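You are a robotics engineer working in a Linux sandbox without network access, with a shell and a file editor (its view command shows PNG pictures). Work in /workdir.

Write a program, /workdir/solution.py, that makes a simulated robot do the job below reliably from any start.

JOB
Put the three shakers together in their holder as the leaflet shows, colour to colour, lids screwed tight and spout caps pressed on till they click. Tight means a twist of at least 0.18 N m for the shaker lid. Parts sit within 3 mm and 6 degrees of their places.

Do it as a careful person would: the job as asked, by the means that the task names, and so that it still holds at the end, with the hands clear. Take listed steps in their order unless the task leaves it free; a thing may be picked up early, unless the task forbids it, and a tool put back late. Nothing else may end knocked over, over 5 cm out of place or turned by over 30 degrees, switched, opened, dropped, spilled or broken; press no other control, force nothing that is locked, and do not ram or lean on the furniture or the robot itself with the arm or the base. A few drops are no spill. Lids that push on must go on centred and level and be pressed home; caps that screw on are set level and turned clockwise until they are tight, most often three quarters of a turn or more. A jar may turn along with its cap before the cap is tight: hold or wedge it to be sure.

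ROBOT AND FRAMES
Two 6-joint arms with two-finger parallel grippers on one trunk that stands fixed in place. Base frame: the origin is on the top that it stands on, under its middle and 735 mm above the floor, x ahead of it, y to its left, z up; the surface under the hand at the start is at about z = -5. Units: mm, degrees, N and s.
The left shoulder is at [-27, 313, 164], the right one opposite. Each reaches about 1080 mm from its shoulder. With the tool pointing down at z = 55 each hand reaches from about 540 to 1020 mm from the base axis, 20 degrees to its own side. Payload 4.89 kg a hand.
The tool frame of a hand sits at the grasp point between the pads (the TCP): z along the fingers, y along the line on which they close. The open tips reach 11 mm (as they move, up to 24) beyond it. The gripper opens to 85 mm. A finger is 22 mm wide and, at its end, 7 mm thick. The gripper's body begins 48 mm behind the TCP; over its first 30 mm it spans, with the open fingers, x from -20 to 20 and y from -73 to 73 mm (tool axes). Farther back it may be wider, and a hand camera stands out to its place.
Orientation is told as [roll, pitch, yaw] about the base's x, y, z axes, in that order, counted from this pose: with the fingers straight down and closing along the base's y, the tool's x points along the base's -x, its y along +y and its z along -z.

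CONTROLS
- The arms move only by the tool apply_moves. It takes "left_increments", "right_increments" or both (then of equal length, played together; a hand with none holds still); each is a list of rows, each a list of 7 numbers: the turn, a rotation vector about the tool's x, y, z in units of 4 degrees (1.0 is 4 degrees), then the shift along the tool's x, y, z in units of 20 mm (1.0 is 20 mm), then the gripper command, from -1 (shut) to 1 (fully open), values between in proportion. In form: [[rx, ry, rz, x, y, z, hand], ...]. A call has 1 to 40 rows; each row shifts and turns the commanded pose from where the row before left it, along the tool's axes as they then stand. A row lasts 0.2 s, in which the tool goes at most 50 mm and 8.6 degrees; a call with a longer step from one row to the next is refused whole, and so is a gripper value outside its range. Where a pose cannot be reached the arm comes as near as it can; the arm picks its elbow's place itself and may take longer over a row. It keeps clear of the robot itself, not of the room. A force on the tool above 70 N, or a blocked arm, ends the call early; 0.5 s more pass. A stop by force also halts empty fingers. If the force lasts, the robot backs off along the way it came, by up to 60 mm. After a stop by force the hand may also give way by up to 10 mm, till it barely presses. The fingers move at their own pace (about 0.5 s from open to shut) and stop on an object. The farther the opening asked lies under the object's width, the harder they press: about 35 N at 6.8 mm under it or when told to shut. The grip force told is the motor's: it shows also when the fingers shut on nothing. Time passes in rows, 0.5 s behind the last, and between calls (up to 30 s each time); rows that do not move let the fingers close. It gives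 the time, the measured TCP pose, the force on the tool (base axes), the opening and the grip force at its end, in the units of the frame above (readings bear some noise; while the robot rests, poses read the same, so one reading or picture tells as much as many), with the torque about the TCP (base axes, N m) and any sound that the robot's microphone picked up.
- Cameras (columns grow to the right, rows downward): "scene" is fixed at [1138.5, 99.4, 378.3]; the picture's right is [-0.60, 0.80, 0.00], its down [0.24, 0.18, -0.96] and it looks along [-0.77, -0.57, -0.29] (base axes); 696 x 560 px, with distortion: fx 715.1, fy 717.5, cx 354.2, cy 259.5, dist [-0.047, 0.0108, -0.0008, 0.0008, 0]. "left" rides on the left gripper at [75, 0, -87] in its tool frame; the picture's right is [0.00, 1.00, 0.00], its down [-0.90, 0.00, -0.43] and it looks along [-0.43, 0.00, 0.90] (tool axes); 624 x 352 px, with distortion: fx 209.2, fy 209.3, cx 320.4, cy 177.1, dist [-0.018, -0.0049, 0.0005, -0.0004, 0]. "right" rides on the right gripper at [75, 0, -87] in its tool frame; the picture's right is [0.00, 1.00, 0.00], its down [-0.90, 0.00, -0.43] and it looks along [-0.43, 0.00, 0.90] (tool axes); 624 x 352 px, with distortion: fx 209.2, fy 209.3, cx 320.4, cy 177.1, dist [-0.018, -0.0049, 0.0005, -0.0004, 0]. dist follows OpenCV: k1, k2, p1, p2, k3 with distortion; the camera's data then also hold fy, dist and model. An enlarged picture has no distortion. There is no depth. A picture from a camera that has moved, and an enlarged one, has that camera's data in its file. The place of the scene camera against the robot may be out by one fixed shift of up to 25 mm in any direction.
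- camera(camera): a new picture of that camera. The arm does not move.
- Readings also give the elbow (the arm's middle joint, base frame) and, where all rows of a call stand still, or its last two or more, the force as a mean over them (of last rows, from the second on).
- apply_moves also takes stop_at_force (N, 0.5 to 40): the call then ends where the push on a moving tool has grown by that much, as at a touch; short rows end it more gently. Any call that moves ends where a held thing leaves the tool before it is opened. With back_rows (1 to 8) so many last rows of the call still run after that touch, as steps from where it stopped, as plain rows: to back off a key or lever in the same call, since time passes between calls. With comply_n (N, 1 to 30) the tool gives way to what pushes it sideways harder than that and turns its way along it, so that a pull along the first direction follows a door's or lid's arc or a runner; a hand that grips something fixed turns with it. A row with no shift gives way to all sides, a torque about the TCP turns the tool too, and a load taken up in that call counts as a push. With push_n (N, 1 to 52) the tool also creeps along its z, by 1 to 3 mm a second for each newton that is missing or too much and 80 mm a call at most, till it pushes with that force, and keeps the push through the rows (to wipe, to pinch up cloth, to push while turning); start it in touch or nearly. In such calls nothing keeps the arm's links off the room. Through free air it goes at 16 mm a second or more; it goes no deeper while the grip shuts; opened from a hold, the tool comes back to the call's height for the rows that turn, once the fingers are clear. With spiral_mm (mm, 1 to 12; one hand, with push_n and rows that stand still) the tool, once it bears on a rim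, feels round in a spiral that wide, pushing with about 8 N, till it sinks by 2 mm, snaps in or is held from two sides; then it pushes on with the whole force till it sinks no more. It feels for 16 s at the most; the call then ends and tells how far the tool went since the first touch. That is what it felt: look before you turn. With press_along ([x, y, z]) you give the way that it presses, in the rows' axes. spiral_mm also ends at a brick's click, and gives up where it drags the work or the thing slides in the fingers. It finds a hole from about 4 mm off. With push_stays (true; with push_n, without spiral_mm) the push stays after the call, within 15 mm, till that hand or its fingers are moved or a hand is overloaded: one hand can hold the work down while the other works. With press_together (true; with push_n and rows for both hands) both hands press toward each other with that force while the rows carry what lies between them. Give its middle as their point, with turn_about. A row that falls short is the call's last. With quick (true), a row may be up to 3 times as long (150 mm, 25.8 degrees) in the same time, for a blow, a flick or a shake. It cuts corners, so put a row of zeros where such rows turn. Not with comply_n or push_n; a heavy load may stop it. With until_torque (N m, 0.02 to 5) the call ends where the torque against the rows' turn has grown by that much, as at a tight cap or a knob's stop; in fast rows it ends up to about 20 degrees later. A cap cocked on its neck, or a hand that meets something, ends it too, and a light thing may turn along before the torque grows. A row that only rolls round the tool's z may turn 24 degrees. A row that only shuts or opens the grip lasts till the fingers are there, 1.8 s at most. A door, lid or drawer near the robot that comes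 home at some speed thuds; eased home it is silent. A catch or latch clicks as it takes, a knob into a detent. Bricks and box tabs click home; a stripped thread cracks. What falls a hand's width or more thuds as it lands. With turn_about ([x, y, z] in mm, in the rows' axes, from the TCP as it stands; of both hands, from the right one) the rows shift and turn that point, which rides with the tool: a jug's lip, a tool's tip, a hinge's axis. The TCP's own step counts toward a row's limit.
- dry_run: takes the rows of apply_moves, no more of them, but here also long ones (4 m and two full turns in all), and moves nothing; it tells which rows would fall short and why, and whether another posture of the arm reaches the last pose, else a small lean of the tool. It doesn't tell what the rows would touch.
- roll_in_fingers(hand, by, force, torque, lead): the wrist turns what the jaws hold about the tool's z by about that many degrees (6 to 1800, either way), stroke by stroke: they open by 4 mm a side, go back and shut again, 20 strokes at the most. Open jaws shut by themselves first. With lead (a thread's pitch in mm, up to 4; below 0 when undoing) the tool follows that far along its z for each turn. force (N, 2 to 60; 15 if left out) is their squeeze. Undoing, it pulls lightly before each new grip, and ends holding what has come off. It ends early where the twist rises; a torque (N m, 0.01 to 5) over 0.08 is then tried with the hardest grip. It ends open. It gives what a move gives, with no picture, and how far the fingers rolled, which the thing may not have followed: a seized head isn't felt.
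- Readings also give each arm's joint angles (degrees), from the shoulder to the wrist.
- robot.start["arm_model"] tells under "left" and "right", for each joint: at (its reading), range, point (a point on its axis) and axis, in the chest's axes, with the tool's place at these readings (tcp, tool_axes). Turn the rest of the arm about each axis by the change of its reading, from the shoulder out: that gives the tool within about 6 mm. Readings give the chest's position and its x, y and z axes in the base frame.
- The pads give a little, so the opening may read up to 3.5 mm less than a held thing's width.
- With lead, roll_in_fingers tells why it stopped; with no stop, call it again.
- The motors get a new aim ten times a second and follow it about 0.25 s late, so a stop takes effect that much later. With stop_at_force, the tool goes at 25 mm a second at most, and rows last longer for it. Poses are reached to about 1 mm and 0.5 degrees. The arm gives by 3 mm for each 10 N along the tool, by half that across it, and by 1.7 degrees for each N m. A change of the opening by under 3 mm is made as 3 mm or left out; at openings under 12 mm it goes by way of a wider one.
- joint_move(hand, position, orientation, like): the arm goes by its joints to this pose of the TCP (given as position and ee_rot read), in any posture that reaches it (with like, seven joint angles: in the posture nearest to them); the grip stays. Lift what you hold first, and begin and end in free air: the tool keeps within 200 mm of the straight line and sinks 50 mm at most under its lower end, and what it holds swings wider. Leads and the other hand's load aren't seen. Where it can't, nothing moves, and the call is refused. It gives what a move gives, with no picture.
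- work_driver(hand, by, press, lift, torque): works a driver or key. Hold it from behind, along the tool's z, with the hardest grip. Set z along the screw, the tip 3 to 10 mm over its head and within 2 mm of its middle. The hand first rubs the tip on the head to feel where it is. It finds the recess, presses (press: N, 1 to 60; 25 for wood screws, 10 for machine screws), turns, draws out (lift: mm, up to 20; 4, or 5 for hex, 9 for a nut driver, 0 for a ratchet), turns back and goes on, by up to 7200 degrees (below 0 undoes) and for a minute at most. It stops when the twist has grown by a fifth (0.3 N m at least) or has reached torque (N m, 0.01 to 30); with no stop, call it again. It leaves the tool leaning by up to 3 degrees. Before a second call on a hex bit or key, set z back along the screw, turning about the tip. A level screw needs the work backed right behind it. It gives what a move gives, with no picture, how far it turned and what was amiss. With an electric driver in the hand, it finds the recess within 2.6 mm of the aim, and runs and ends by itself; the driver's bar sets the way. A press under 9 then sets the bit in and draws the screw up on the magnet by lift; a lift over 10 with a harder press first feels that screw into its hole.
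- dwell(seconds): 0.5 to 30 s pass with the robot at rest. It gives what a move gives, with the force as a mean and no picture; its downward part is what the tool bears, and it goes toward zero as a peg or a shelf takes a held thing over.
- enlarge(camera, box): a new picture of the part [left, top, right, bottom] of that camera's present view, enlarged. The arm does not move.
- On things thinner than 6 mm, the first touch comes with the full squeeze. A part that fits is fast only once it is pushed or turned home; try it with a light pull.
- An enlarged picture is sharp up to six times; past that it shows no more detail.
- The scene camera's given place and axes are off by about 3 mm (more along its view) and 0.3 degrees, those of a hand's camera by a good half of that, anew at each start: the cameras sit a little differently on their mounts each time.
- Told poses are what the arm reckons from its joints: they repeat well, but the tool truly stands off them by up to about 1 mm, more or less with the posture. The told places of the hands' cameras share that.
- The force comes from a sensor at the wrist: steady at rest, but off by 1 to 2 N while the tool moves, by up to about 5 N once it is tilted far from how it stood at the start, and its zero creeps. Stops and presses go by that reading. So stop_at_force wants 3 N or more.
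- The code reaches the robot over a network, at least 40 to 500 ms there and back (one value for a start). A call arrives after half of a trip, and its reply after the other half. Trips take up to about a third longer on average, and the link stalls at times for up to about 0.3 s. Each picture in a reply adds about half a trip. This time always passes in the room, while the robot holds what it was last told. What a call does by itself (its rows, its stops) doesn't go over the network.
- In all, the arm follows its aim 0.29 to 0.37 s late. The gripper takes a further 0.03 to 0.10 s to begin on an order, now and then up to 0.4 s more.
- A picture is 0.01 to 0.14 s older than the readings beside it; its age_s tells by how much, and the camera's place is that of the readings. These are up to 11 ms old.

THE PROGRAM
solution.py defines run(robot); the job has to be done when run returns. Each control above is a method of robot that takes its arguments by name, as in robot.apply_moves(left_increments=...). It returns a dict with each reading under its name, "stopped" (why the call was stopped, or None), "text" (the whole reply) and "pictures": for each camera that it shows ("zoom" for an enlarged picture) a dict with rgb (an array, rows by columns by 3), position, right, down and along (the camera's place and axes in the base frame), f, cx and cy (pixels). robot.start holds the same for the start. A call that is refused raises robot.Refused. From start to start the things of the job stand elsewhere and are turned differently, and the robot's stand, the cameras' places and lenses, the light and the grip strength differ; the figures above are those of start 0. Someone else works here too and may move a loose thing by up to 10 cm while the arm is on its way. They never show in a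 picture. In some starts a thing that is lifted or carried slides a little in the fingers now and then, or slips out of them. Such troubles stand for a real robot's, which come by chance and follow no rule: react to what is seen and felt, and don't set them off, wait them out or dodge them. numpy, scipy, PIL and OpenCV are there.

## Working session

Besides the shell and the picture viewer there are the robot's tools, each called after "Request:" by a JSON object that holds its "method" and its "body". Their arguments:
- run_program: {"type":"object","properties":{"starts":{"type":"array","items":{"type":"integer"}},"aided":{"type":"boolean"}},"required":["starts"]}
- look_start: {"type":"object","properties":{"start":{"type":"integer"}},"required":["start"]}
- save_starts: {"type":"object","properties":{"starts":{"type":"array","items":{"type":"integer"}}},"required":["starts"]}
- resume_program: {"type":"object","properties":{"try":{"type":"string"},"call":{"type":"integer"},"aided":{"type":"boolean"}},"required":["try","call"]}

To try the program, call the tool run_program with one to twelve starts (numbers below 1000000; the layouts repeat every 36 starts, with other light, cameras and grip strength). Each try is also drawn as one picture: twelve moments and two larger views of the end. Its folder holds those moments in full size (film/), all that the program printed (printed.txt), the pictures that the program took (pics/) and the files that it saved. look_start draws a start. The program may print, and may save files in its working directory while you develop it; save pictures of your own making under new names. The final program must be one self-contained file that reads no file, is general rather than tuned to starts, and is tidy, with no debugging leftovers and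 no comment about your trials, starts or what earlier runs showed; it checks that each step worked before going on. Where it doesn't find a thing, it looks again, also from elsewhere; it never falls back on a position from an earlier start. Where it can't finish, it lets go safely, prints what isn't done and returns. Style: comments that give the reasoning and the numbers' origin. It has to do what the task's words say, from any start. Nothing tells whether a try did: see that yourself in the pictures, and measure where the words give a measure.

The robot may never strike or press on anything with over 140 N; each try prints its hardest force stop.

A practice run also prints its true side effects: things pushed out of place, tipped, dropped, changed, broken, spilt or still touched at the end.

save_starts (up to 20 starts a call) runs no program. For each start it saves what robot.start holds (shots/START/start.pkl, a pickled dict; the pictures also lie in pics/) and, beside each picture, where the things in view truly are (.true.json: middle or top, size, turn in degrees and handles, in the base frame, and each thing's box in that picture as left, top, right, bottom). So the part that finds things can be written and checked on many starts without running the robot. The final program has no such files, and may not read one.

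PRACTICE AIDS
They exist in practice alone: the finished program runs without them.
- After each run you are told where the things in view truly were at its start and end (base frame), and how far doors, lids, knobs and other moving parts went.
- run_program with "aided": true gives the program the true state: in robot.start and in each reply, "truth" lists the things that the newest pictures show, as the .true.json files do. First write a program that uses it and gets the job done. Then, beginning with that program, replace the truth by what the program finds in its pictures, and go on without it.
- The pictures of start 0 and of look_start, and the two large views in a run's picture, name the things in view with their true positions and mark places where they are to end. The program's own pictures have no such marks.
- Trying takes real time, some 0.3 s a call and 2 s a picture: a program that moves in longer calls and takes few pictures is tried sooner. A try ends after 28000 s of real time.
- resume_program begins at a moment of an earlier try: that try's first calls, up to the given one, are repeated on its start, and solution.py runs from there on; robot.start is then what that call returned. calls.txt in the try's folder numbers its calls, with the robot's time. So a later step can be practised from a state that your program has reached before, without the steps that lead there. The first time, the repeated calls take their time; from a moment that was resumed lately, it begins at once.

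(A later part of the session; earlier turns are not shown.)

View /workdir/view/maps.png

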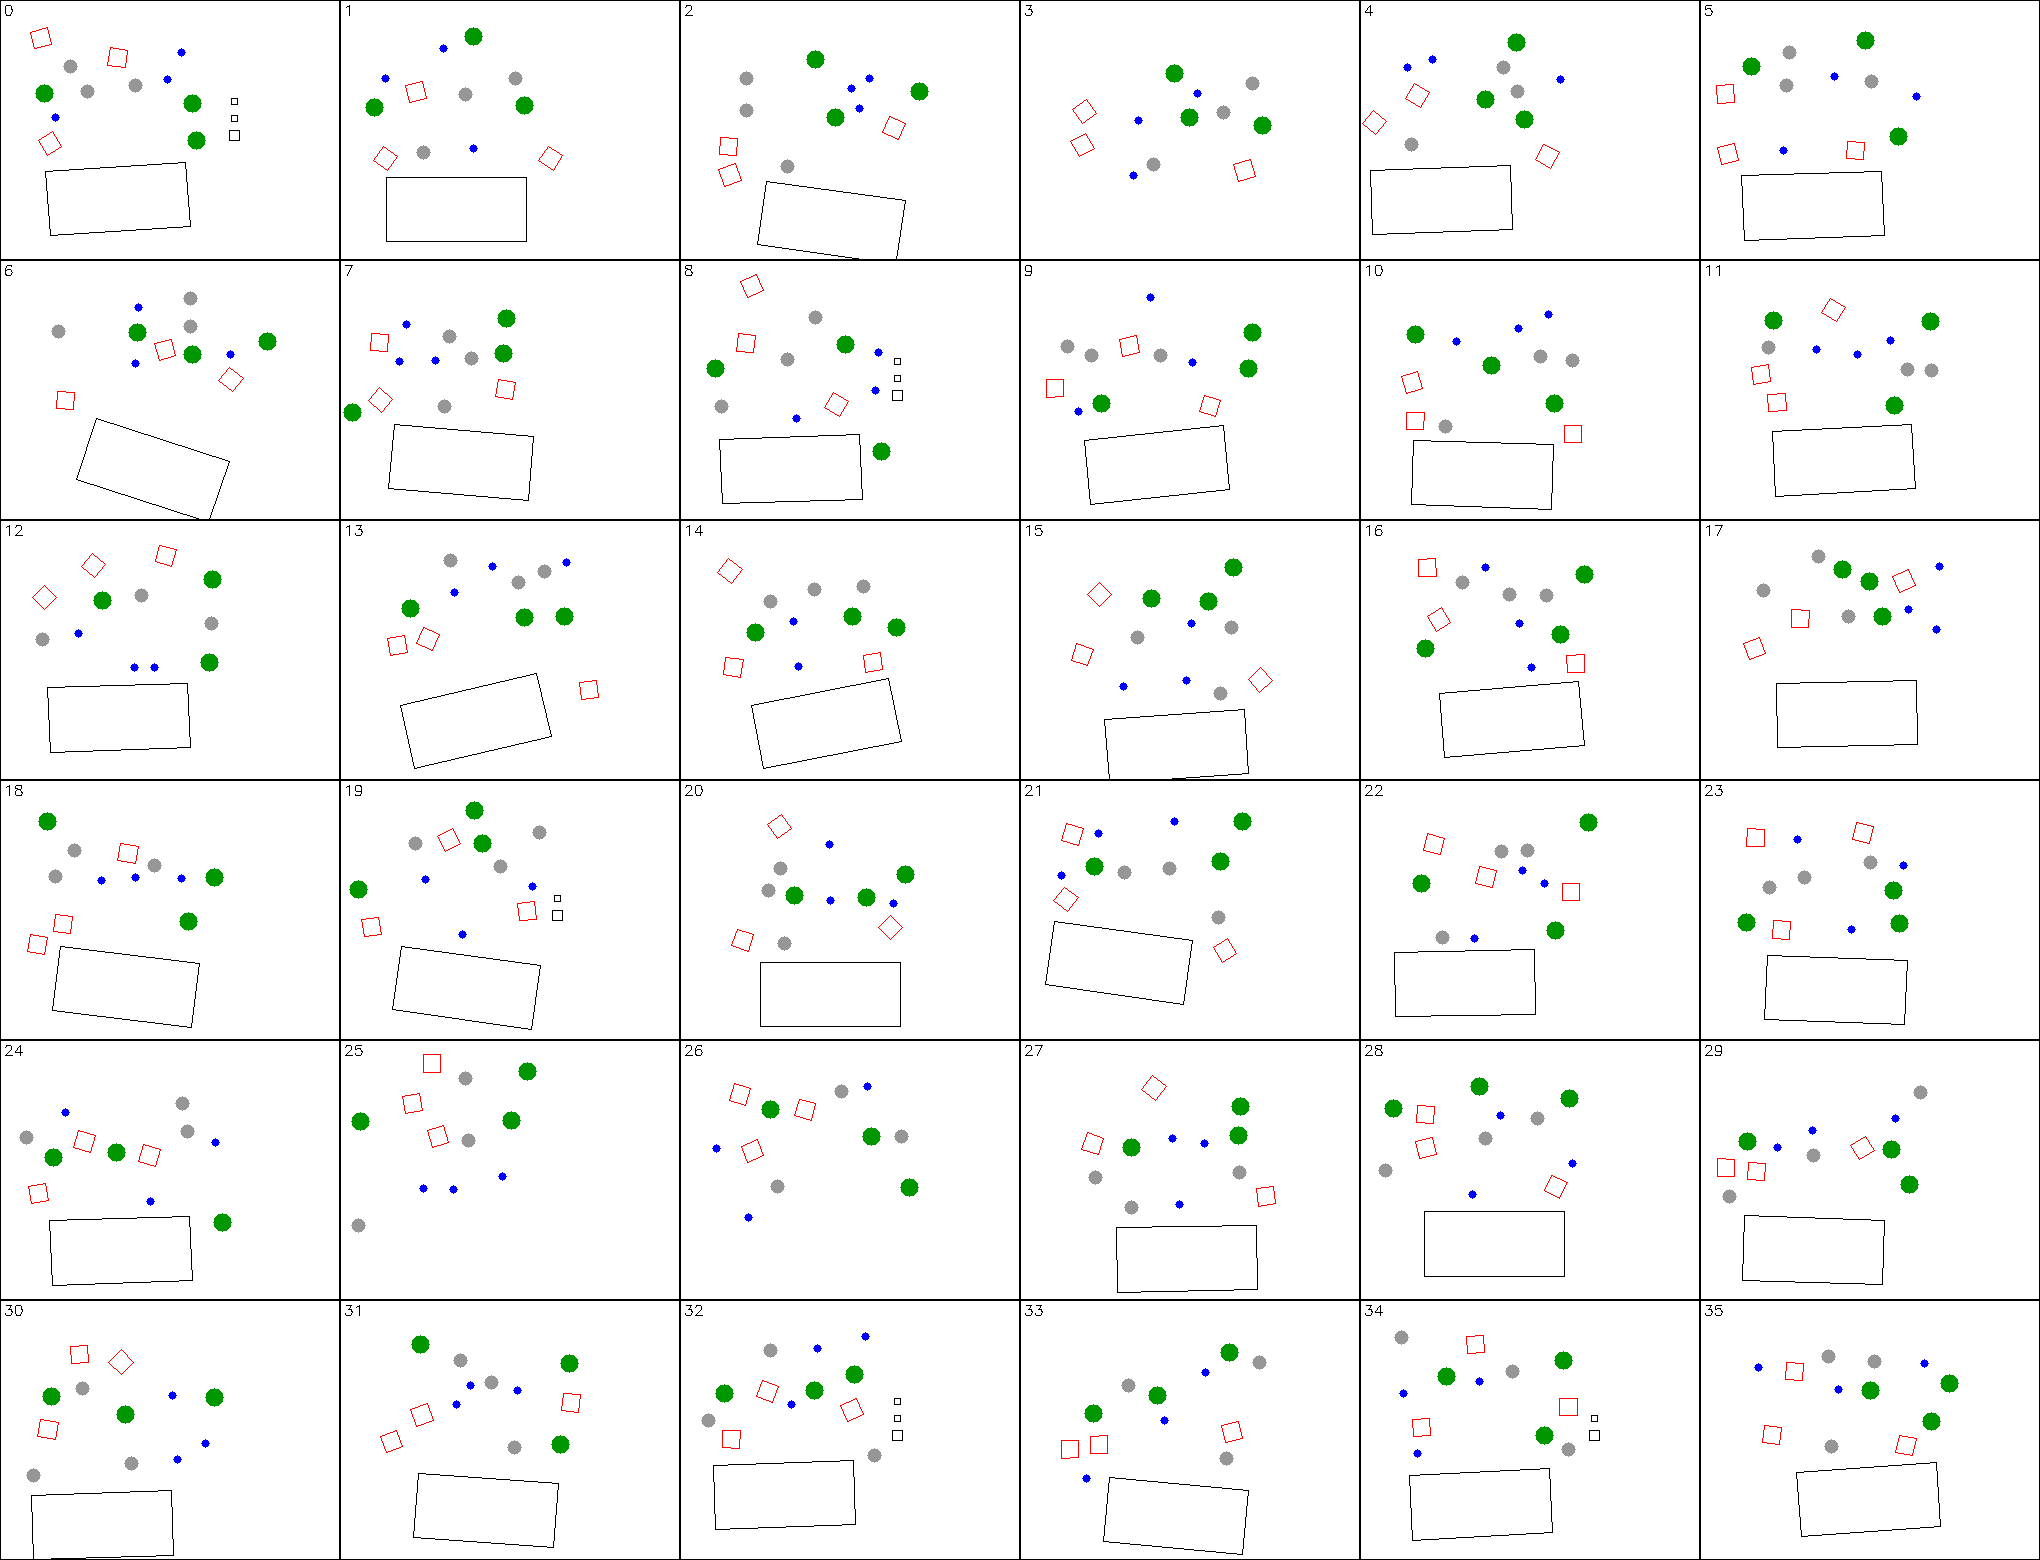

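View /workdir/view/sheet2.png

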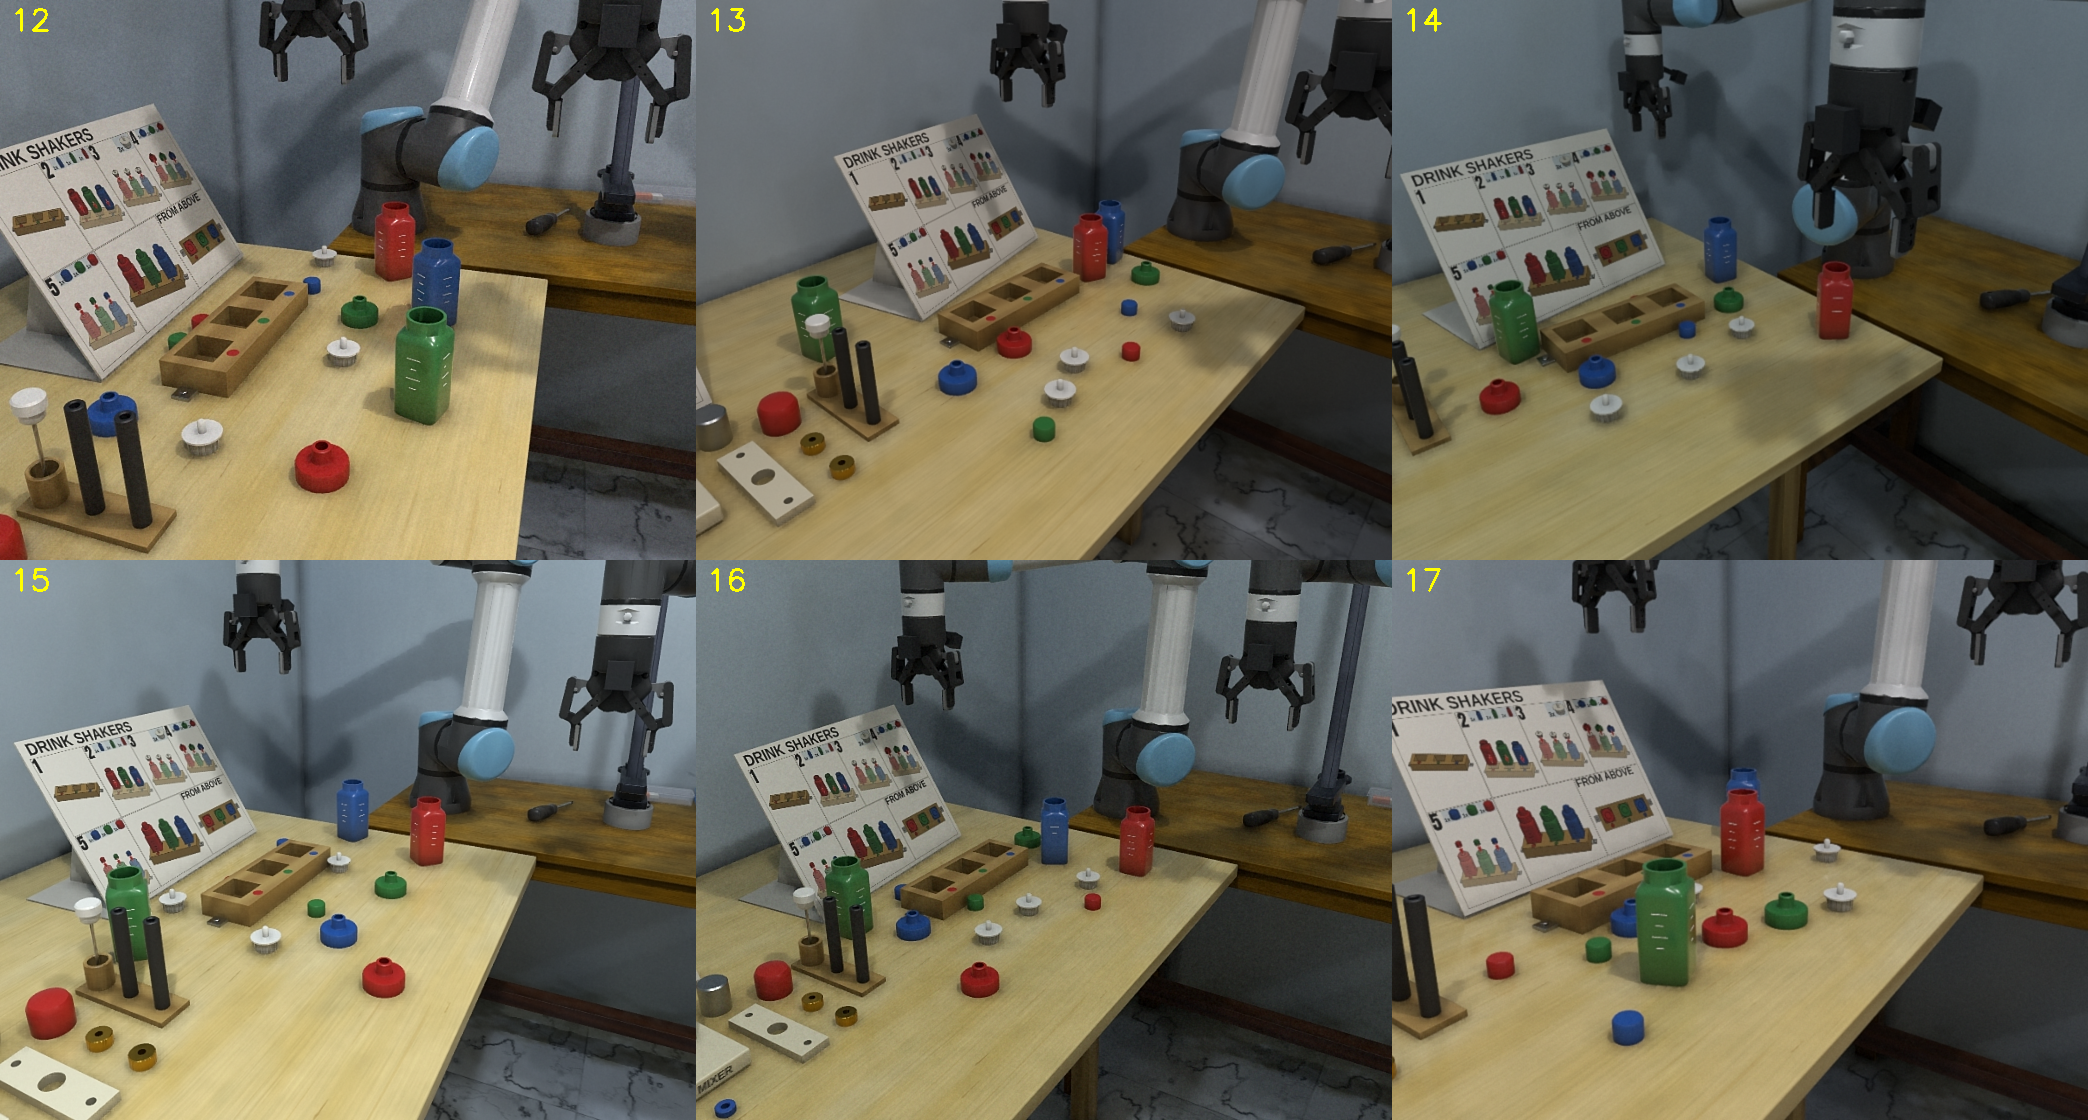

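```bash
cd /workdir; cat > solution.py <<'E'
import numpy as np
def run(robot):
    for box in ([0,120,174,260],[130,110,304,250],[40,240,240,400],[160,200,320,330],[160,290,370,420],[60,370,220,480],[280,350,370,420],[370,285,490,420],[250,400,350,500]):
        r=robot.enlarge(camera='scene',box=box)
        p=r['pictures']['zoom']
        print({k:(v if k!='rgb' else v.shape) for k,v in p.items()})
    print(r['text'])
    r=robot.enlarge(camera='right',box=[310,30,410,220])
    p=r['pictures']['zoom']
    print({k:(v if k!='rgb' else v.shape) for k,v in p.items()})
    r=robot.enlarge(camera='right',box=[400,30,500,100])
    p=r['pictures']['zoom']
    print({k:(v if k!='rgb' else v.shape) for k,v in p.items()})
    r=robot.apply_moves(right_increments=[[0,0,0,0,0,-1,1]]*2)
    print(r['text'], r['pictures'].keys())
    print(dir(robot))
E
```

```text
(no output)
```

Request:
{"method": "run_program", "body": {"starts": [0], "aided": true}}

```text
start 0: the program ran to its end; ended at 2 s after 12 calls; force stops 0; side effects: none; picture: runs/004_start0/film.png
truly, at the start (base frame, mm): shaker bottle middle [300.0, -550.0, 55.0], turned 122.0 degrees; mixing cage middle [360.0, -320.0, 12.0], turned -168.0 degrees; shaker bottle middle [503.0, -293.0, 55.0], turned 82.0 degrees; mixing cage middle [555.0, -377.0, 12.0], turned 172.0 degrees; shaker bottle middle [273.0, -235.0, 55.0], turned -76.0 degrees; mixing cage middle [412.0, -395.0, 12.0], turned -5.0 degrees; shaker lid middle [739.0, -541.0, 13.0], turned 70.0 degrees; spout cap middle [694.0, -277.0, 5.0], turned 10.0 degrees; shaker lid middle [284.0, -400.0, 13.0], turned 70.0 degrees; spout cap middle [651.0, -357.0, 5.0], turned 43.0 degrees; shaker lid middle [727.0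, -429.0, 13.0], turned 167.0 degrees; spout cap middle [317.0, -471.0, 5.0], turned 137.0 degrees; leaflet middle [504.0, -717.0, 128.0], turned -176.0 degrees; whisk middle [853.0, -525.0, 59.0], turned -180.0 degrees; post sleeve middle [853.0, -475.0, 60.0], turned -180.0 degrees; post sleeve middle [853.0, -425.0, 60.0], turned -180.0 degrees
truly, at the end (base frame, mm): shaker bottle middle [300.0, -550.0, 55.0], turned 122.0 degrees; mixing cage middle [360.0, -320.0, 12.0], turned -168.0 degrees; shaker bottle middle [503.0, -293.0, 55.0], turned 82.0 degrees; mixing cage middle [555.0, -377.0, 12.0], turned 172.0 degrees; shaker bottle middle [273.0, -235.0, 55.0], turned -76.0 degrees; mixing cage middle [412.0, -395.0, 12.0], turned -5.0 degrees; shaker lid middle [739.0, -541.0, 13.0], turned 70.0 degrees; spout cap middle [694.0, -277.0, 5.0], turned 10.0 degrees; shaker lid middle [284.0, -400.0, 13.0], turned 70.0 degrees; spout cap middle [651.0, -357.0, 5.0], turned 43.0 degrees; shaker lid middle [727.0, -429.0, 13.0], turned 167.0 degrees; spout cap middle [317.0, -471.0, 5.0], turned 137.0 degrees; leaflet middle [504.0, -717.0, 128.0], turned -176.0 degrees; whisk middle [853.0, -525.0, 59.0], turned -180.0 degrees; post sleeve middle [853.0, -475.0, 60.0], turned -180.0 degrees; post sleeve middle [853.0, -425.0, 60.0], turned -180.0 degrees
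t': array([-0.5982,  0.8013,  0.    ]), 'down': array([ 0.2355,  0.1758, -0.9558]), 'along': array([-0.7659, -0.5718, -0.2939]), 'f': 5510.5, 'cx': 573.9, 'cy': -685.6, 'age_s': 0.061, 'rgb': (562, 696, 3)}
{'position': array([1138.5,   99.4,  378.3]), 'right': array([-0.5982,  0.8013,  0.    ]), 'down': array([ 0.2355,  0.1758, -0.9558]), 'along': array([-0.7659, -0.5718, -0.2939]), 'f': 2970.6, 'cx': 31.9, 'cy': -105.8, 'age_s': 0.084, 'rgb': (562, 696, 3)}
{'position': array([1138.5,   99.4,  378.3]), 'right': array([-0.5982,  0.8013,  0.    ]), 'down': array([ 0.2355,  0.1758, -0.9558]), 'along': array([-0.7659, -0.5718, -0.2939]), 'f': 3972.0, 'cx': 651.2, 'cy': -779.6, 'age_s': 0.107, 'rgb': (562, 696, 3)}
5.55 times; it has an f, cx and cy of its own
{'position': array([ 427.7, -552.7,  342.8]), 'right': array([0.0011, 1.    , 0.0013]), 'down': array([ 0.9023, -0.0016,  0.431 ]), 'along': array([ 4.310e-01,  7.000e-04, -9.023e-01]), 'f': 380.3, 'cx': 238.6, 'cy': 271.8, 'age_s': 0.033, 'rgb': (350, 624, 3)}
{'position': array([ 427.7, -552.7,  342.8]), 'right': array([0.001 , 1.    , 0.0013]), 'down': array([ 0.9023, -0.0015,  0.431 ]), 'along': array([ 4.310e-01,  7.000e-04, -9.023e-01]), 'f': 980.5, 'cx': -311.8, 'cy': 713.6, 'age_s': 0.046, 'rgb': (350, 624, 3)}
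time: 2.0
left_position: [466.4, -86.6, 315.1]
left_ee_rot: [-0.1, 0.0, 0.0]
left_ft_force: [0.5, 0.0, -0.1]
left_ft_torque: [0.0, 0.08, 0.0]
left_finger_gap: 85.3
left_gripper_force: 0.0
left_joint angles: [39.3, 19.7, 0.0, 71.3, 91.1, 90.0, 39.4]
left_elbow: [166.0, 324.1, 564.0]
right_position: [502.0, -553.3, 295.6]
right_ee_rot: [0.0, -0.1, 0.0]
right_ft_force: [0.2, 0.0, -0.5]
right_ft_torque: [-0.01, 0.03, 0.01]
right_finger_gap: 85.3
right_gripper_force: 0.1
right_joint angles: [-33.7, -6.4, 0.0, 103.5, 97.2, 90.0, -33.7]
right_elbow: [23.9, -388.0, 585.9]
right joints allow a turn about the tool's z of: [200.0, -140.0]
chest position: [-0.0, -0.1, 164.0]
chest axes: [[1.0, 0.0, 0.0], [0.0, 1.0, 0.0], [0.0, 0.0, 1.0]] dict_keys([])
['Refused', '__class__', '__delattr__', '__dict__', '__dir__', '__doc__', '__eq__', '__firstlineno__', '__format__', '__ge__', '__getattr__', '__getattribute__', '__getstate__', '__gt__', '__hash__', '__init__', '__init_subclass__', '__le__', '__lt__', '__module__', '__ne__', '__new__', '__reduce__', '__reduce_ex__', '__repr__', '__setattr__', '__sizeof__', '__static_attributes__', '__str__', '__subclasshook__', '__weakref__', '_answer', '_n', 'start']
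```

```bash
cd /workdir; ls runs/004_start0 runs/004_start0/pics; cat runs/004_start0/calls.txt; cat runs/004_start0/pics/001_zoom.json; cat > tile.py <<'E'
import sys, numpy as np, cv2
def tile(files,out,cols=3,scale=1.0):
    ims=[cv2.imread(f) if isinstance(f,str) else f for f in files]
    if scale!=1: ims=[cv2.resize(i,None,fx=scale,fy=scale,interpolation=cv2.INTER_AREA) for i in ims]
    for i,f in zip(ims,files):
        if isinstance(f,str): cv2.putText(i,f.split('/')[-1][:-4],(4,14),0,.5,(0,255,255),1)
    H=max(i.shape[0] for i in ims);W=max(i.shape[1] for i in ims)
    ims=[np.pad(i,((0,H-i.shape[0]),(0,W-i.shape[1]),(0,0))) for i in ims]
    while len(ims)%cols: ims.append(np.zeros_like(ims[0]))
    cv2.imwrite(out,np.vstack([np.hstack(ims[k:k+cols]) for k in range(0,len(ims),cols)]))
if __name__=='__main__':
    tile(sys.argv[4:],sys.argv[1],int(sys.argv[2]),float(sys.argv[3]))
E
python3 tile.py view/a.png 3 1 $(ls runs/004_start0/pics/*zoom.png | head -9)
```

```text
runs/004_start0:
calls.txt
film
film.png
pics
printed.txt
solution.py

runs/004_start0/pics:
000_left.json
000_left.png
000_right.json
000_right.png
000_scene.json
000_scene.png
001_zoom.json
001_zoom.png
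002_zoom.json
002_zoom.png
003_zoom.json
003_zoom.png
004_zoom.json
004_zoom.png
005_zoom.json
005_zoom.png
006_zoom.json
006_zoom.png
007_zoom.json
007_zoom.png
008_zoom.json
008_zoom.png
009_zoom.json
009_zoom.png
010_zoom.json
010_zoom.png
011_zoom.json
011_zoom.png
1 0.1 s enlarge
2 0.1 s enlarge
3 0.2 s enlarge
4 0.3 s enlarge
5 0.4 s enlarge
6 0.5 s enlarge
7 0.6 s enlarge
8 0.7 s enlarge
9 0.8 s enlarge
10 0.9 s enlarge
11 0.9 s enlarge
12 2.0 s apply_moves
{"position": [1138.5, 99.4, 378.3], "right": [-0.5982, 0.8013, 0.0], "down": [0.2355, 0.1758, -0.9558], "along": [-0.7659, -0.5718, -0.2939], "f": 2790.3, "cx": 1401.5, "cy": 554.3, "age_s": 0.067}
```

View /workdir/view/a.png

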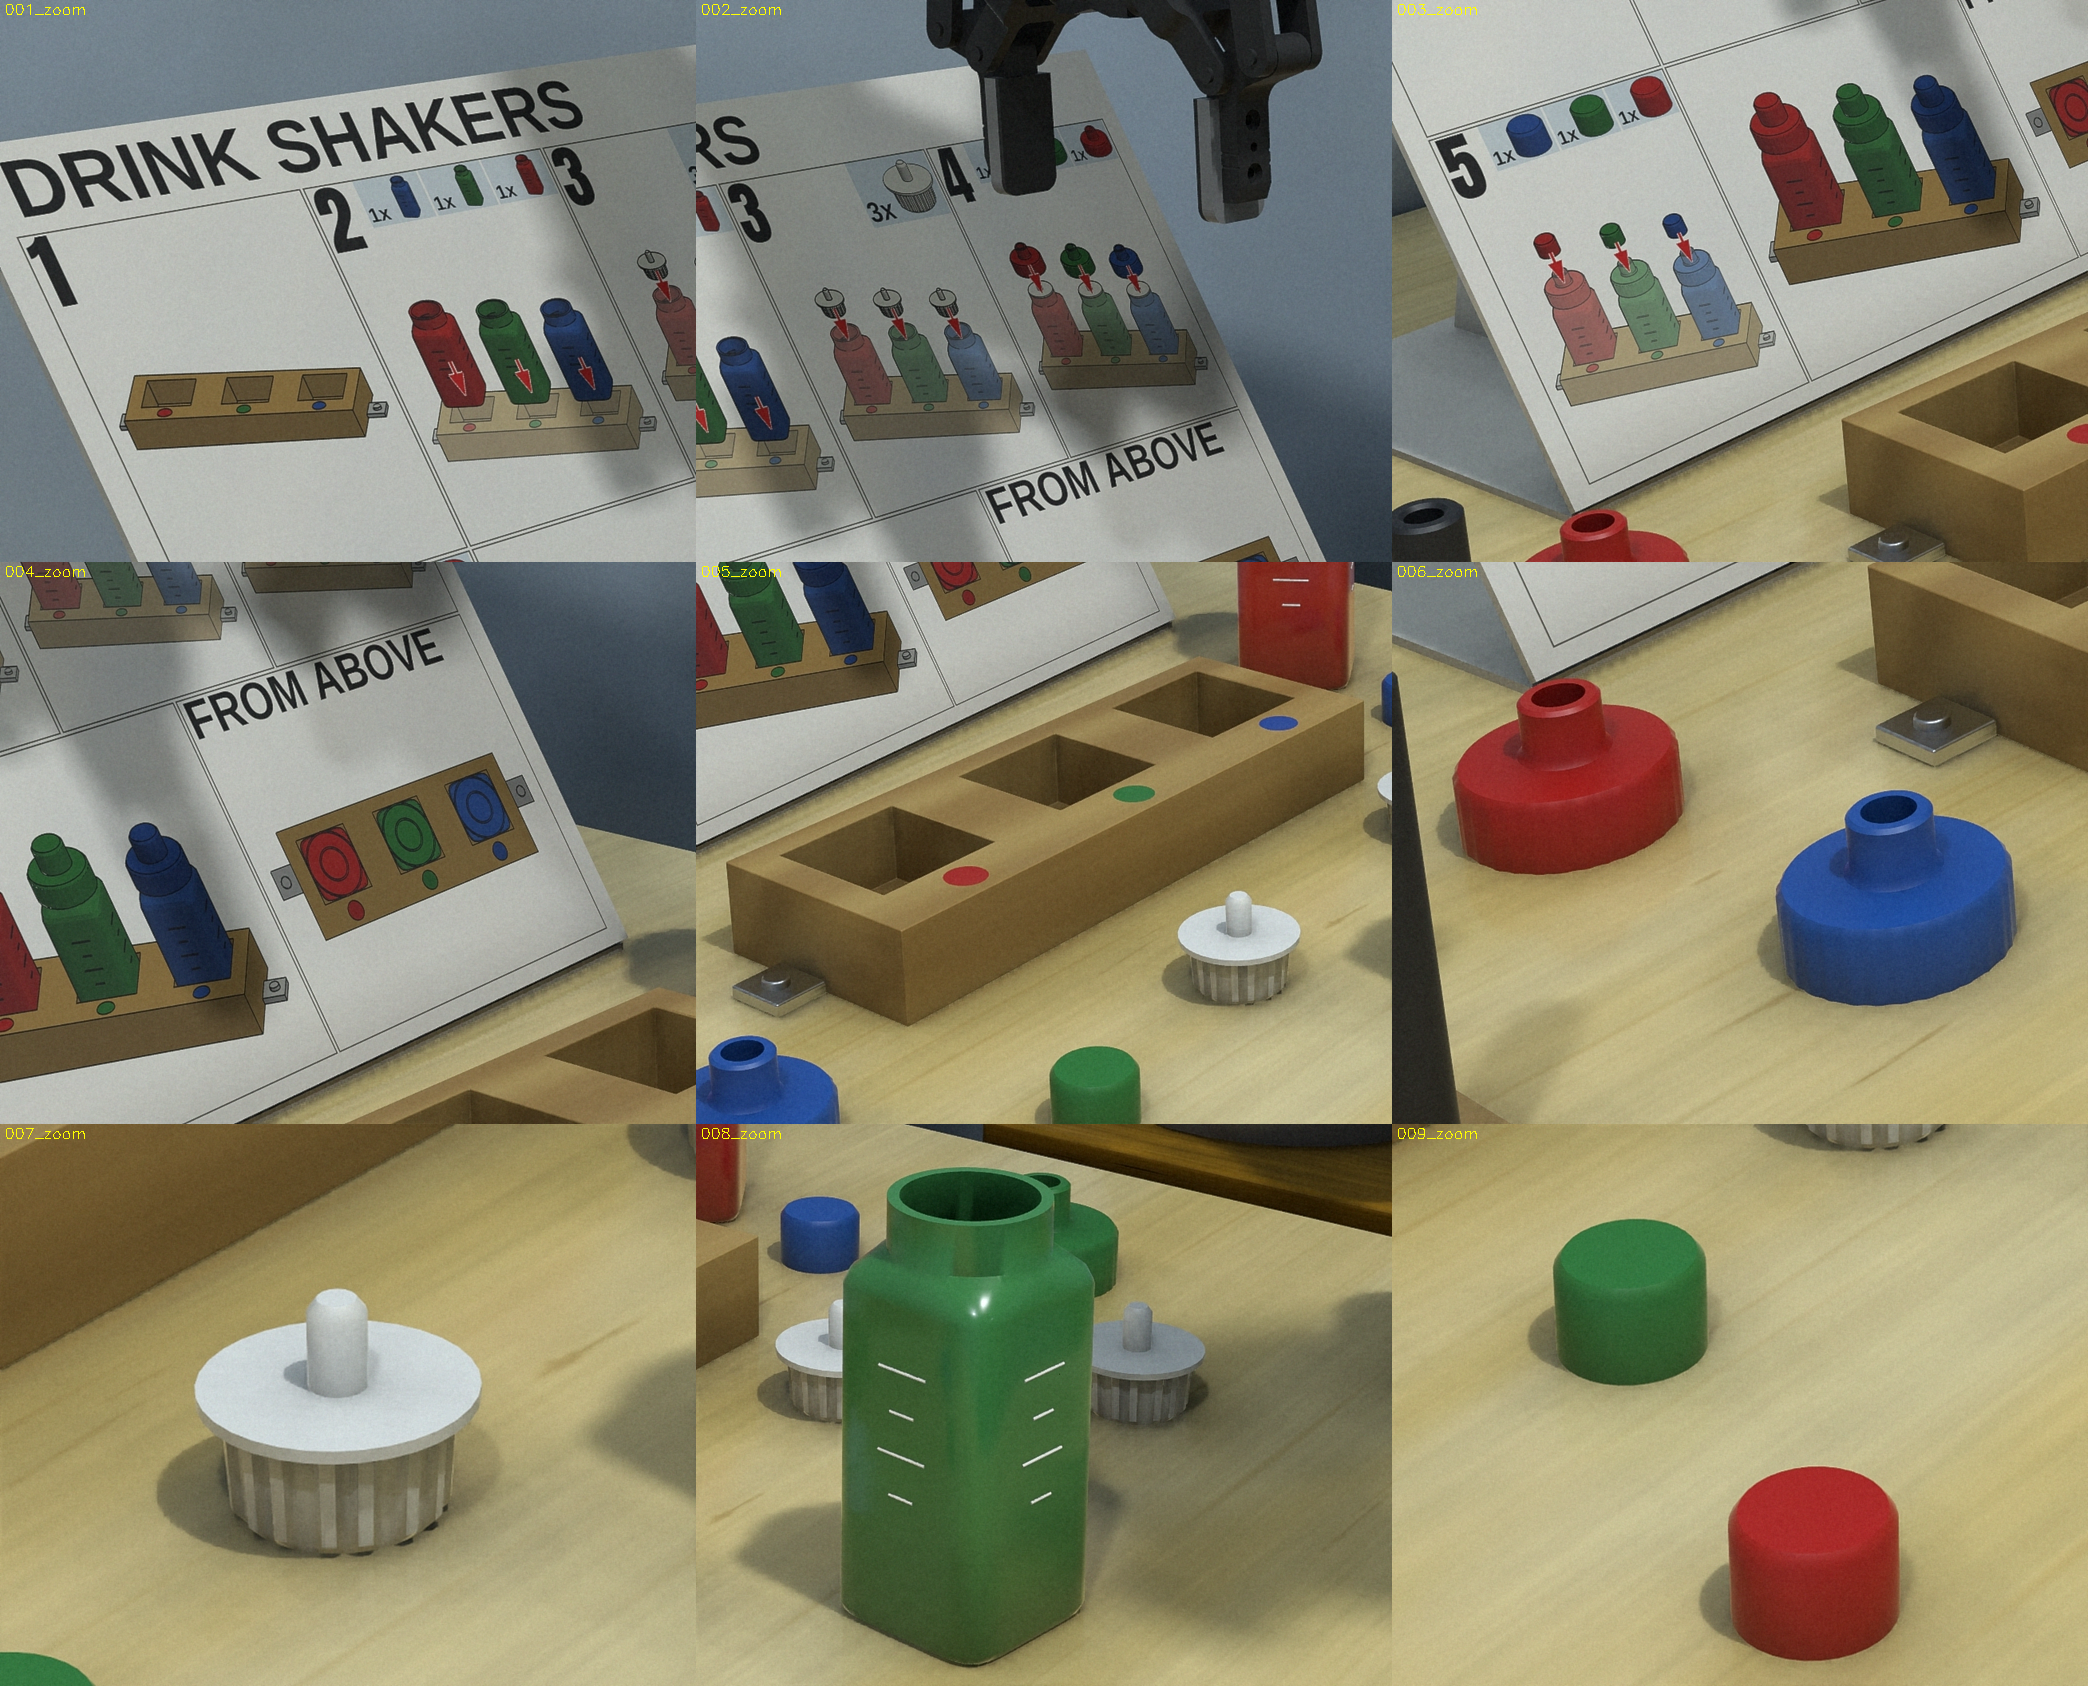

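```bash
cd /workdir; cat > devlib.py <<'E'
import numpy as np, cv2, json, pickle
from scipy.spatial.transform import Rotation as Rot
R0=np.diag([-1.,1.,-1.])
def rotm(rpy): return Rot.from_euler('xyz',rpy,degrees=True).as_matrix()@R0
class Arm:
    def __init__(s,robot):
        s.r=robot; s.last=robot.start; s.g=1.0
        s.yaw=s.last['right_joint angles'][0]-s.last['right_joint angles'][6]
    @property
    def p(s): return np.array(s.last['right_position'],float)
    @property
    def R(s): return rotm(s.last['right_ee_rot'])
    def take(s,r):
        s.last=r
        j=r['right_joint angles']; y=r['right_ee_rot'][2]; u=j[0]-j[6]
        s.yaw=y+360*round((u-y)/360)
        return r
    def rows(s,pos,yaw,g,step=45,tilt=(0,0),n=None):
        p0,Rc=s.p,s.R; pos=np.array(pos,float)
        Rz=lambda a:Rot.from_euler('z',a,degrees=True).as_matrix()
        t0=Rot.from_matrix(R0@Rz(-s.yaw)@Rc).as_rotvec(degrees=True); t1=np.array([tilt[0],tilt[1],0.])
        if n is None: n=int(max(1,np.ceil(np.linalg.norm(pos-p0)/step),np.ceil((abs(yaw-s.yaw)+np.linalg.norm(t1-t0))/8)))
        out=[];pc=p0
        for k in range(1,n+1):
            f=k/n; pn=p0+(pos-p0)*f
            Rn=Rz(s.yaw+(yaw-s.yaw)*f)@R0@Rot.from_rotvec(t0+(t1-t0)*f,degrees=True).as_matrix()
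            out.append([*(Rot.from_matrix(Rc.T@Rn).as_rotvec(degrees=True)/4),*(Rc.T@(pn-pc)/20),g]); pc,Rc=pn,Rn
        return [[float(v) for v in r] for r in out]
    def go(s,pos,yaw=None,g=None,step=45,tilt=(0,0),n=None,**kw):
        if g is not None: s.g=g
        if yaw is None: yaw=s.yaw
        rows=s.rows(pos,yaw,s.g,step,tilt,n)
        for k in range(0,len(rows),40):
            r=s.take(s.r.apply_moves(right_increments=rows[k:k+40],**kw))
        return r
    def grip(s,g,n=1):
        s.g=g
        return s.take(s.r.apply_moves(right_increments=[[0,0,0,0,0,0,g]]*n))
    def raw(s,rows,**kw):
        return s.take(s.r.apply_moves(right_increments=[list(map(float,r))+[s.g] for r in rows],**kw))
    def show(s,tag=''):
        r=s.last
        extra=[l for l in r['text'].split('\n') if not l.startswith(('left','right_','time','chest','right joints'))]
        print(tag,'t',r['time'],r['right_position'],r['right_ee_rot'],'F',r['right_ft_force'],'T',r['right_ft_torque'],'gap',r['right_finger_gap'],r['right_gripper_force'],r['stopped'],extra)
    def zoom(s,pt,rad):
        c=s.p+s.R@np.array([75,0,-87.]); Rc=s.R@np.array([[0,1,0],[-.9026,0,-.4305],[-.4305,0,.9026]]).T
        q=Rc.T@(np.array(pt)-c); u=320.4+209.2*q[0]/q[2]; v=177.1+209.2*q[1]/q[2]; h=max(30,209.2*rad/q[2])
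        box=[int(max(0,u-h)),int(max(0,v-h)),int(min(624,u+h)),int(min(352,v+h))]
        return s.r.enlarge(camera='right',box=box)
    def szoom(s,pt,rad):
        P=s.r.start['pictures']['scene'] if 'scene' in s.r.start.get('pictures',{}) else s.scene
        q=np.array([P['right'],P['down'],P['along']])@(np.array(pt)-P['position'])
        u=P['cx']+P['f']*q[0]/q[2]; v=P['cy']+P['f']*q[1]/q[2]; h=P['f']*rad/q[2]
        box=[int(max(0,u-h)),int(max(0,v-h)),int(min(696,u+h)),int(min(560,v+h))]
        return s.r.enlarge(camera='scene',box=box)
E
cat > exp.py <<'E'
def run(robot):
    a=Arm(robot)
    a.go([560,-490,200]); a.show()
    robot.camera(camera='right')
    for x in (430,520,610):
        a.go([x+75,-480,100]); a.show()
        a.zoom([x,-480,30],60)
    a.go([520,-420,160],90); a.show()
    robot.camera(camera='right')
    a.zoom([520,-490,30],90)
    a.go([520,-420,160],0)
    a.go([555+75,-377,70]); a.zoom([555,-377,15],30)
    a.go([651+75,-357,70]); a.zoom([651,-357,15],30)
    a.go([727,-429,70]); a.zoom([727,-429,15],40)
    a.szoom([727,-429,130],120)
    a.go([727,-429,170]);a.go([503+75,-293,170]); a.zoom([503,-293,100],45)
    a.go([650,-300,100],-37,g=1); a.szoom([650,-300,160],120); a.show()
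    a.grip(0); a.szoom([650,-300,160],120); a.show()
    a.grip(-1); a.szoom([650,-300,160],120); a.show()
    a.go([650,-300,100],53,g=1); a.szoom([650,-300,160],120); a.show()
    a.go([650,-300,250],0)
    for pos,yaw in (([193,-487,100],0),([193,-487,100],-90),([193,-487,100],-180),([188,-577,10],-90),([951,-364,10],0),([951,-364,150],0)):
        rows=a.rows([350,-487,250],yaw,1,n=1) if 0 else None
        r=robot.dry_run(right_increments=a.rows(pos,yaw,1,n=30))
        print(pos,yaw,r['text'], [k for k in r])
E
cat devlib.py exp.py > solution.py
```

```text
(no output)
```

Request:
{"method": "run_program", "body": {"starts": [0], "aided": true}}

```text
start 0: the program ran to its end; ended at 33 s after 37 calls; force stops 0; side effects: none; picture: runs/005_start0/film.png
truly, at the start (base frame, mm): shaker bottle middle [300.0, -550.0, 55.0], turned 122.0 degrees; mixing cage middle [360.0, -320.0, 12.0], turned -168.0 degrees; shaker bottle middle [503.0, -293.0, 55.0], turned 82.0 degrees; mixing cage middle [555.0, -377.0, 12.0], turned 172.0 degrees; shaker bottle middle [273.0, -235.0, 55.0], turned -76.0 degrees; mixing cage middle [412.0, -395.0, 12.0], turned -5.0 degrees; shaker lid middle [739.0, -541.0, 13.0], turned 70.0 degrees; spout cap middle [694.0, -277.0, 5.0], turned 10.0 degrees; shaker lid middle [284.0, -400.0, 13.0], turned 70.0 degrees; spout cap middle [651.0, -357.0, 5.0], turned 43.0 degrees; shaker lid middle [727.0, -429.0, 13.0], turned 167.0 degrees; spout cap middle [317.0, -471.0, 5.0], turned 137.0 degrees; leaflet middle [504.0, -717.0, 128.0], turned -176.0 degrees; whisk middle [853.0, -525.0, 59.0], turned -180.0 degrees; post sleeve middle [853.0, -475.0, 60.0], turned -180.0 degrees; post sleeve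 middle [853.0, -425.0, 60.0], turned -180.0 degrees
truly, at the end (base frame, mm): shaker bottle middle [300.0, -550.0, 55.0], turned 122.0 degrees; mixing cage middle [360.0, -320.0, 12.0], turned -168.0 degrees; shaker bottle middle [503.0, -293.0, 55.0], turned 82.0 degrees; mixing cage middle [555.0, -377.0, 12.0], turned 172.0 degrees; shaker bottle middle [273.0, -235.0, 55.0], turned -76.0 degrees; mixing cage middle [412.0, -395.0, 12.0], turned -5.0 degrees; shaker lid middle [739.0, -541.0, 13.0], turned 70.0 degrees; spout cap middle [694.0, -277.0, 5.0], turned 10.0 degrees; shaker lid middle [284.0, -400.0, 13.0], turned 70.0 degrees; spout cap middle [651.0, -357.0, 5.0], turned 43.0 degrees; shaker lid middle [727.0, -429.0, 13.0], turned 167.0 degrees; spout cap middle [317.0, -471.0, 5.0], turned 137.0 degrees; post sleeve middle [853.0, -425.0, 60.0], turned -180.0 degrees; post sleeve middle [853.0, -475.0, 60.0], turned -180.0 degrees; whisk middle [853.0, -525.0, 59.0], turned -180.0 degrees; thumb nut middle [926.0, -385.0, 2.0], turned -180.0 degrees
1, -479.8, 100.2] [0.0, -0.1, 0.0] F [-0.1, 0.0, -0.1] T [-0.01, -0.01, 0.02] gap 85.3 0.2 None []
 t 4.6 [593.8, -480.9, 100.8] [0.0, -0.1, 0.0] F [-0.2, 0.4, -0.3] T [-0.06, -0.02, 0.01] gap 85.3 0.1 None []
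 t 5.9 [685.0, -479.9, 98.7] [0.0, 0.1, 0.0] F [-0.6, -0.4, 0.1] T [0.04, -0.07, 0.03] gap 85.3 0.1 None []
 t 9.9 [520.8, -419.6, 160.6] [0.0, 0.2, 89.9] F [-0.3, -0.4, -0.2] T [0.06, -0.03, 0.02] gap 85.3 0.1 None []
 t 24.5 [649.8, -299.8, 100.1] [0.1, 0.4, -36.8] F [0.1, 0.3, -0.6] T [-0.05, 0.02, 0.01] gap 85.3 0.1 None []
 t 26.0 [649.8, -299.8, 100.1] [0.1, 0.4, -36.8] F [0.1, 0.3, -0.5] T [-0.05, 0.02, 0.01] gap 43.2 0.1 None []
 t 27.4 [649.8, -299.8, 100.1] [0.1, 0.4, -36.8] F [0.2, 0.2, -0.5] T [-0.04, 0.03, 0.01] gap 0.0 28.3 None []
 t 30.5 [649.3, -300.1, 100.2] [0.0, 0.1, 52.8] F [-0.2, 0.5, -0.3] T [-0.07, -0.03, 0.01] gap 85.3 0.0 None []
[193, -487, 100] 0 right hand would fall short: row 26, 27, 28, 29, 30 (row 26: the arm would meet the robot's body; short by 3.0 mm and 0.0 degrees; no clear posture reaches the last pose from here; it does with the tool turned by [-21.0, 21.0, 0.0] degrees about the base axes) ['stopped', 'text', 'right hand would fall short', 'truth', 'pictures']
[193, -487, 100] -90 right hand would fall short: row 26, 27, 28, 29, 30 (row 26: the arm would meet the robot's body; short by 8.0 mm and 1.0 degrees; no clear posture reaches the last pose from here; it does with the tool turned by [0.0, 30.0, 0.0] degrees about the base axes) ['stopped', 'text', 'right hand would fall short', 'truth', 'pictures']
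[193, -487, 100] -180 right hand would fall short: row 26, 27, 28, 29, 30 (row 26: the arm would meet the robot's body; short by 17.0 mm and 6.0 degrees; no clear posture reaches the last pose from here; it does with the tool turned by [-21.0, 21.0, 0.0] degrees about the base axes) ['stopped', 'text', 'right hand would fall short', 'truth', 'pictures']
[188, -577, 10] -90 right hand would fall short: row 26, 27, 28, 29, 30 (row 26: the arm would meet the robot's body; short by 11.0 mm and 2.0 degrees; no clear posture reaches the last pose from here; it does with the tool turned by [11.0, 11.0, 0.0] degrees about the base axes) ['stopped', 'text', 'right hand would fall short', 'truth', 'pictures']
[951, -364, 10] 0 every row is in reach ['stopped', 'text', 'every row is in reach', 'truth', 'pictures']
[951, -364, 150] 0 every row is in reach ['stopped', 'text', 'every row is in reach', 'truth', 'pictures']
```

```bash
cd /workdir; python3 tile.py view/a.png 3 1 $(ls runs/005_start0/pics/*.png | grep -v 000_)
```

```text
(no output)
```

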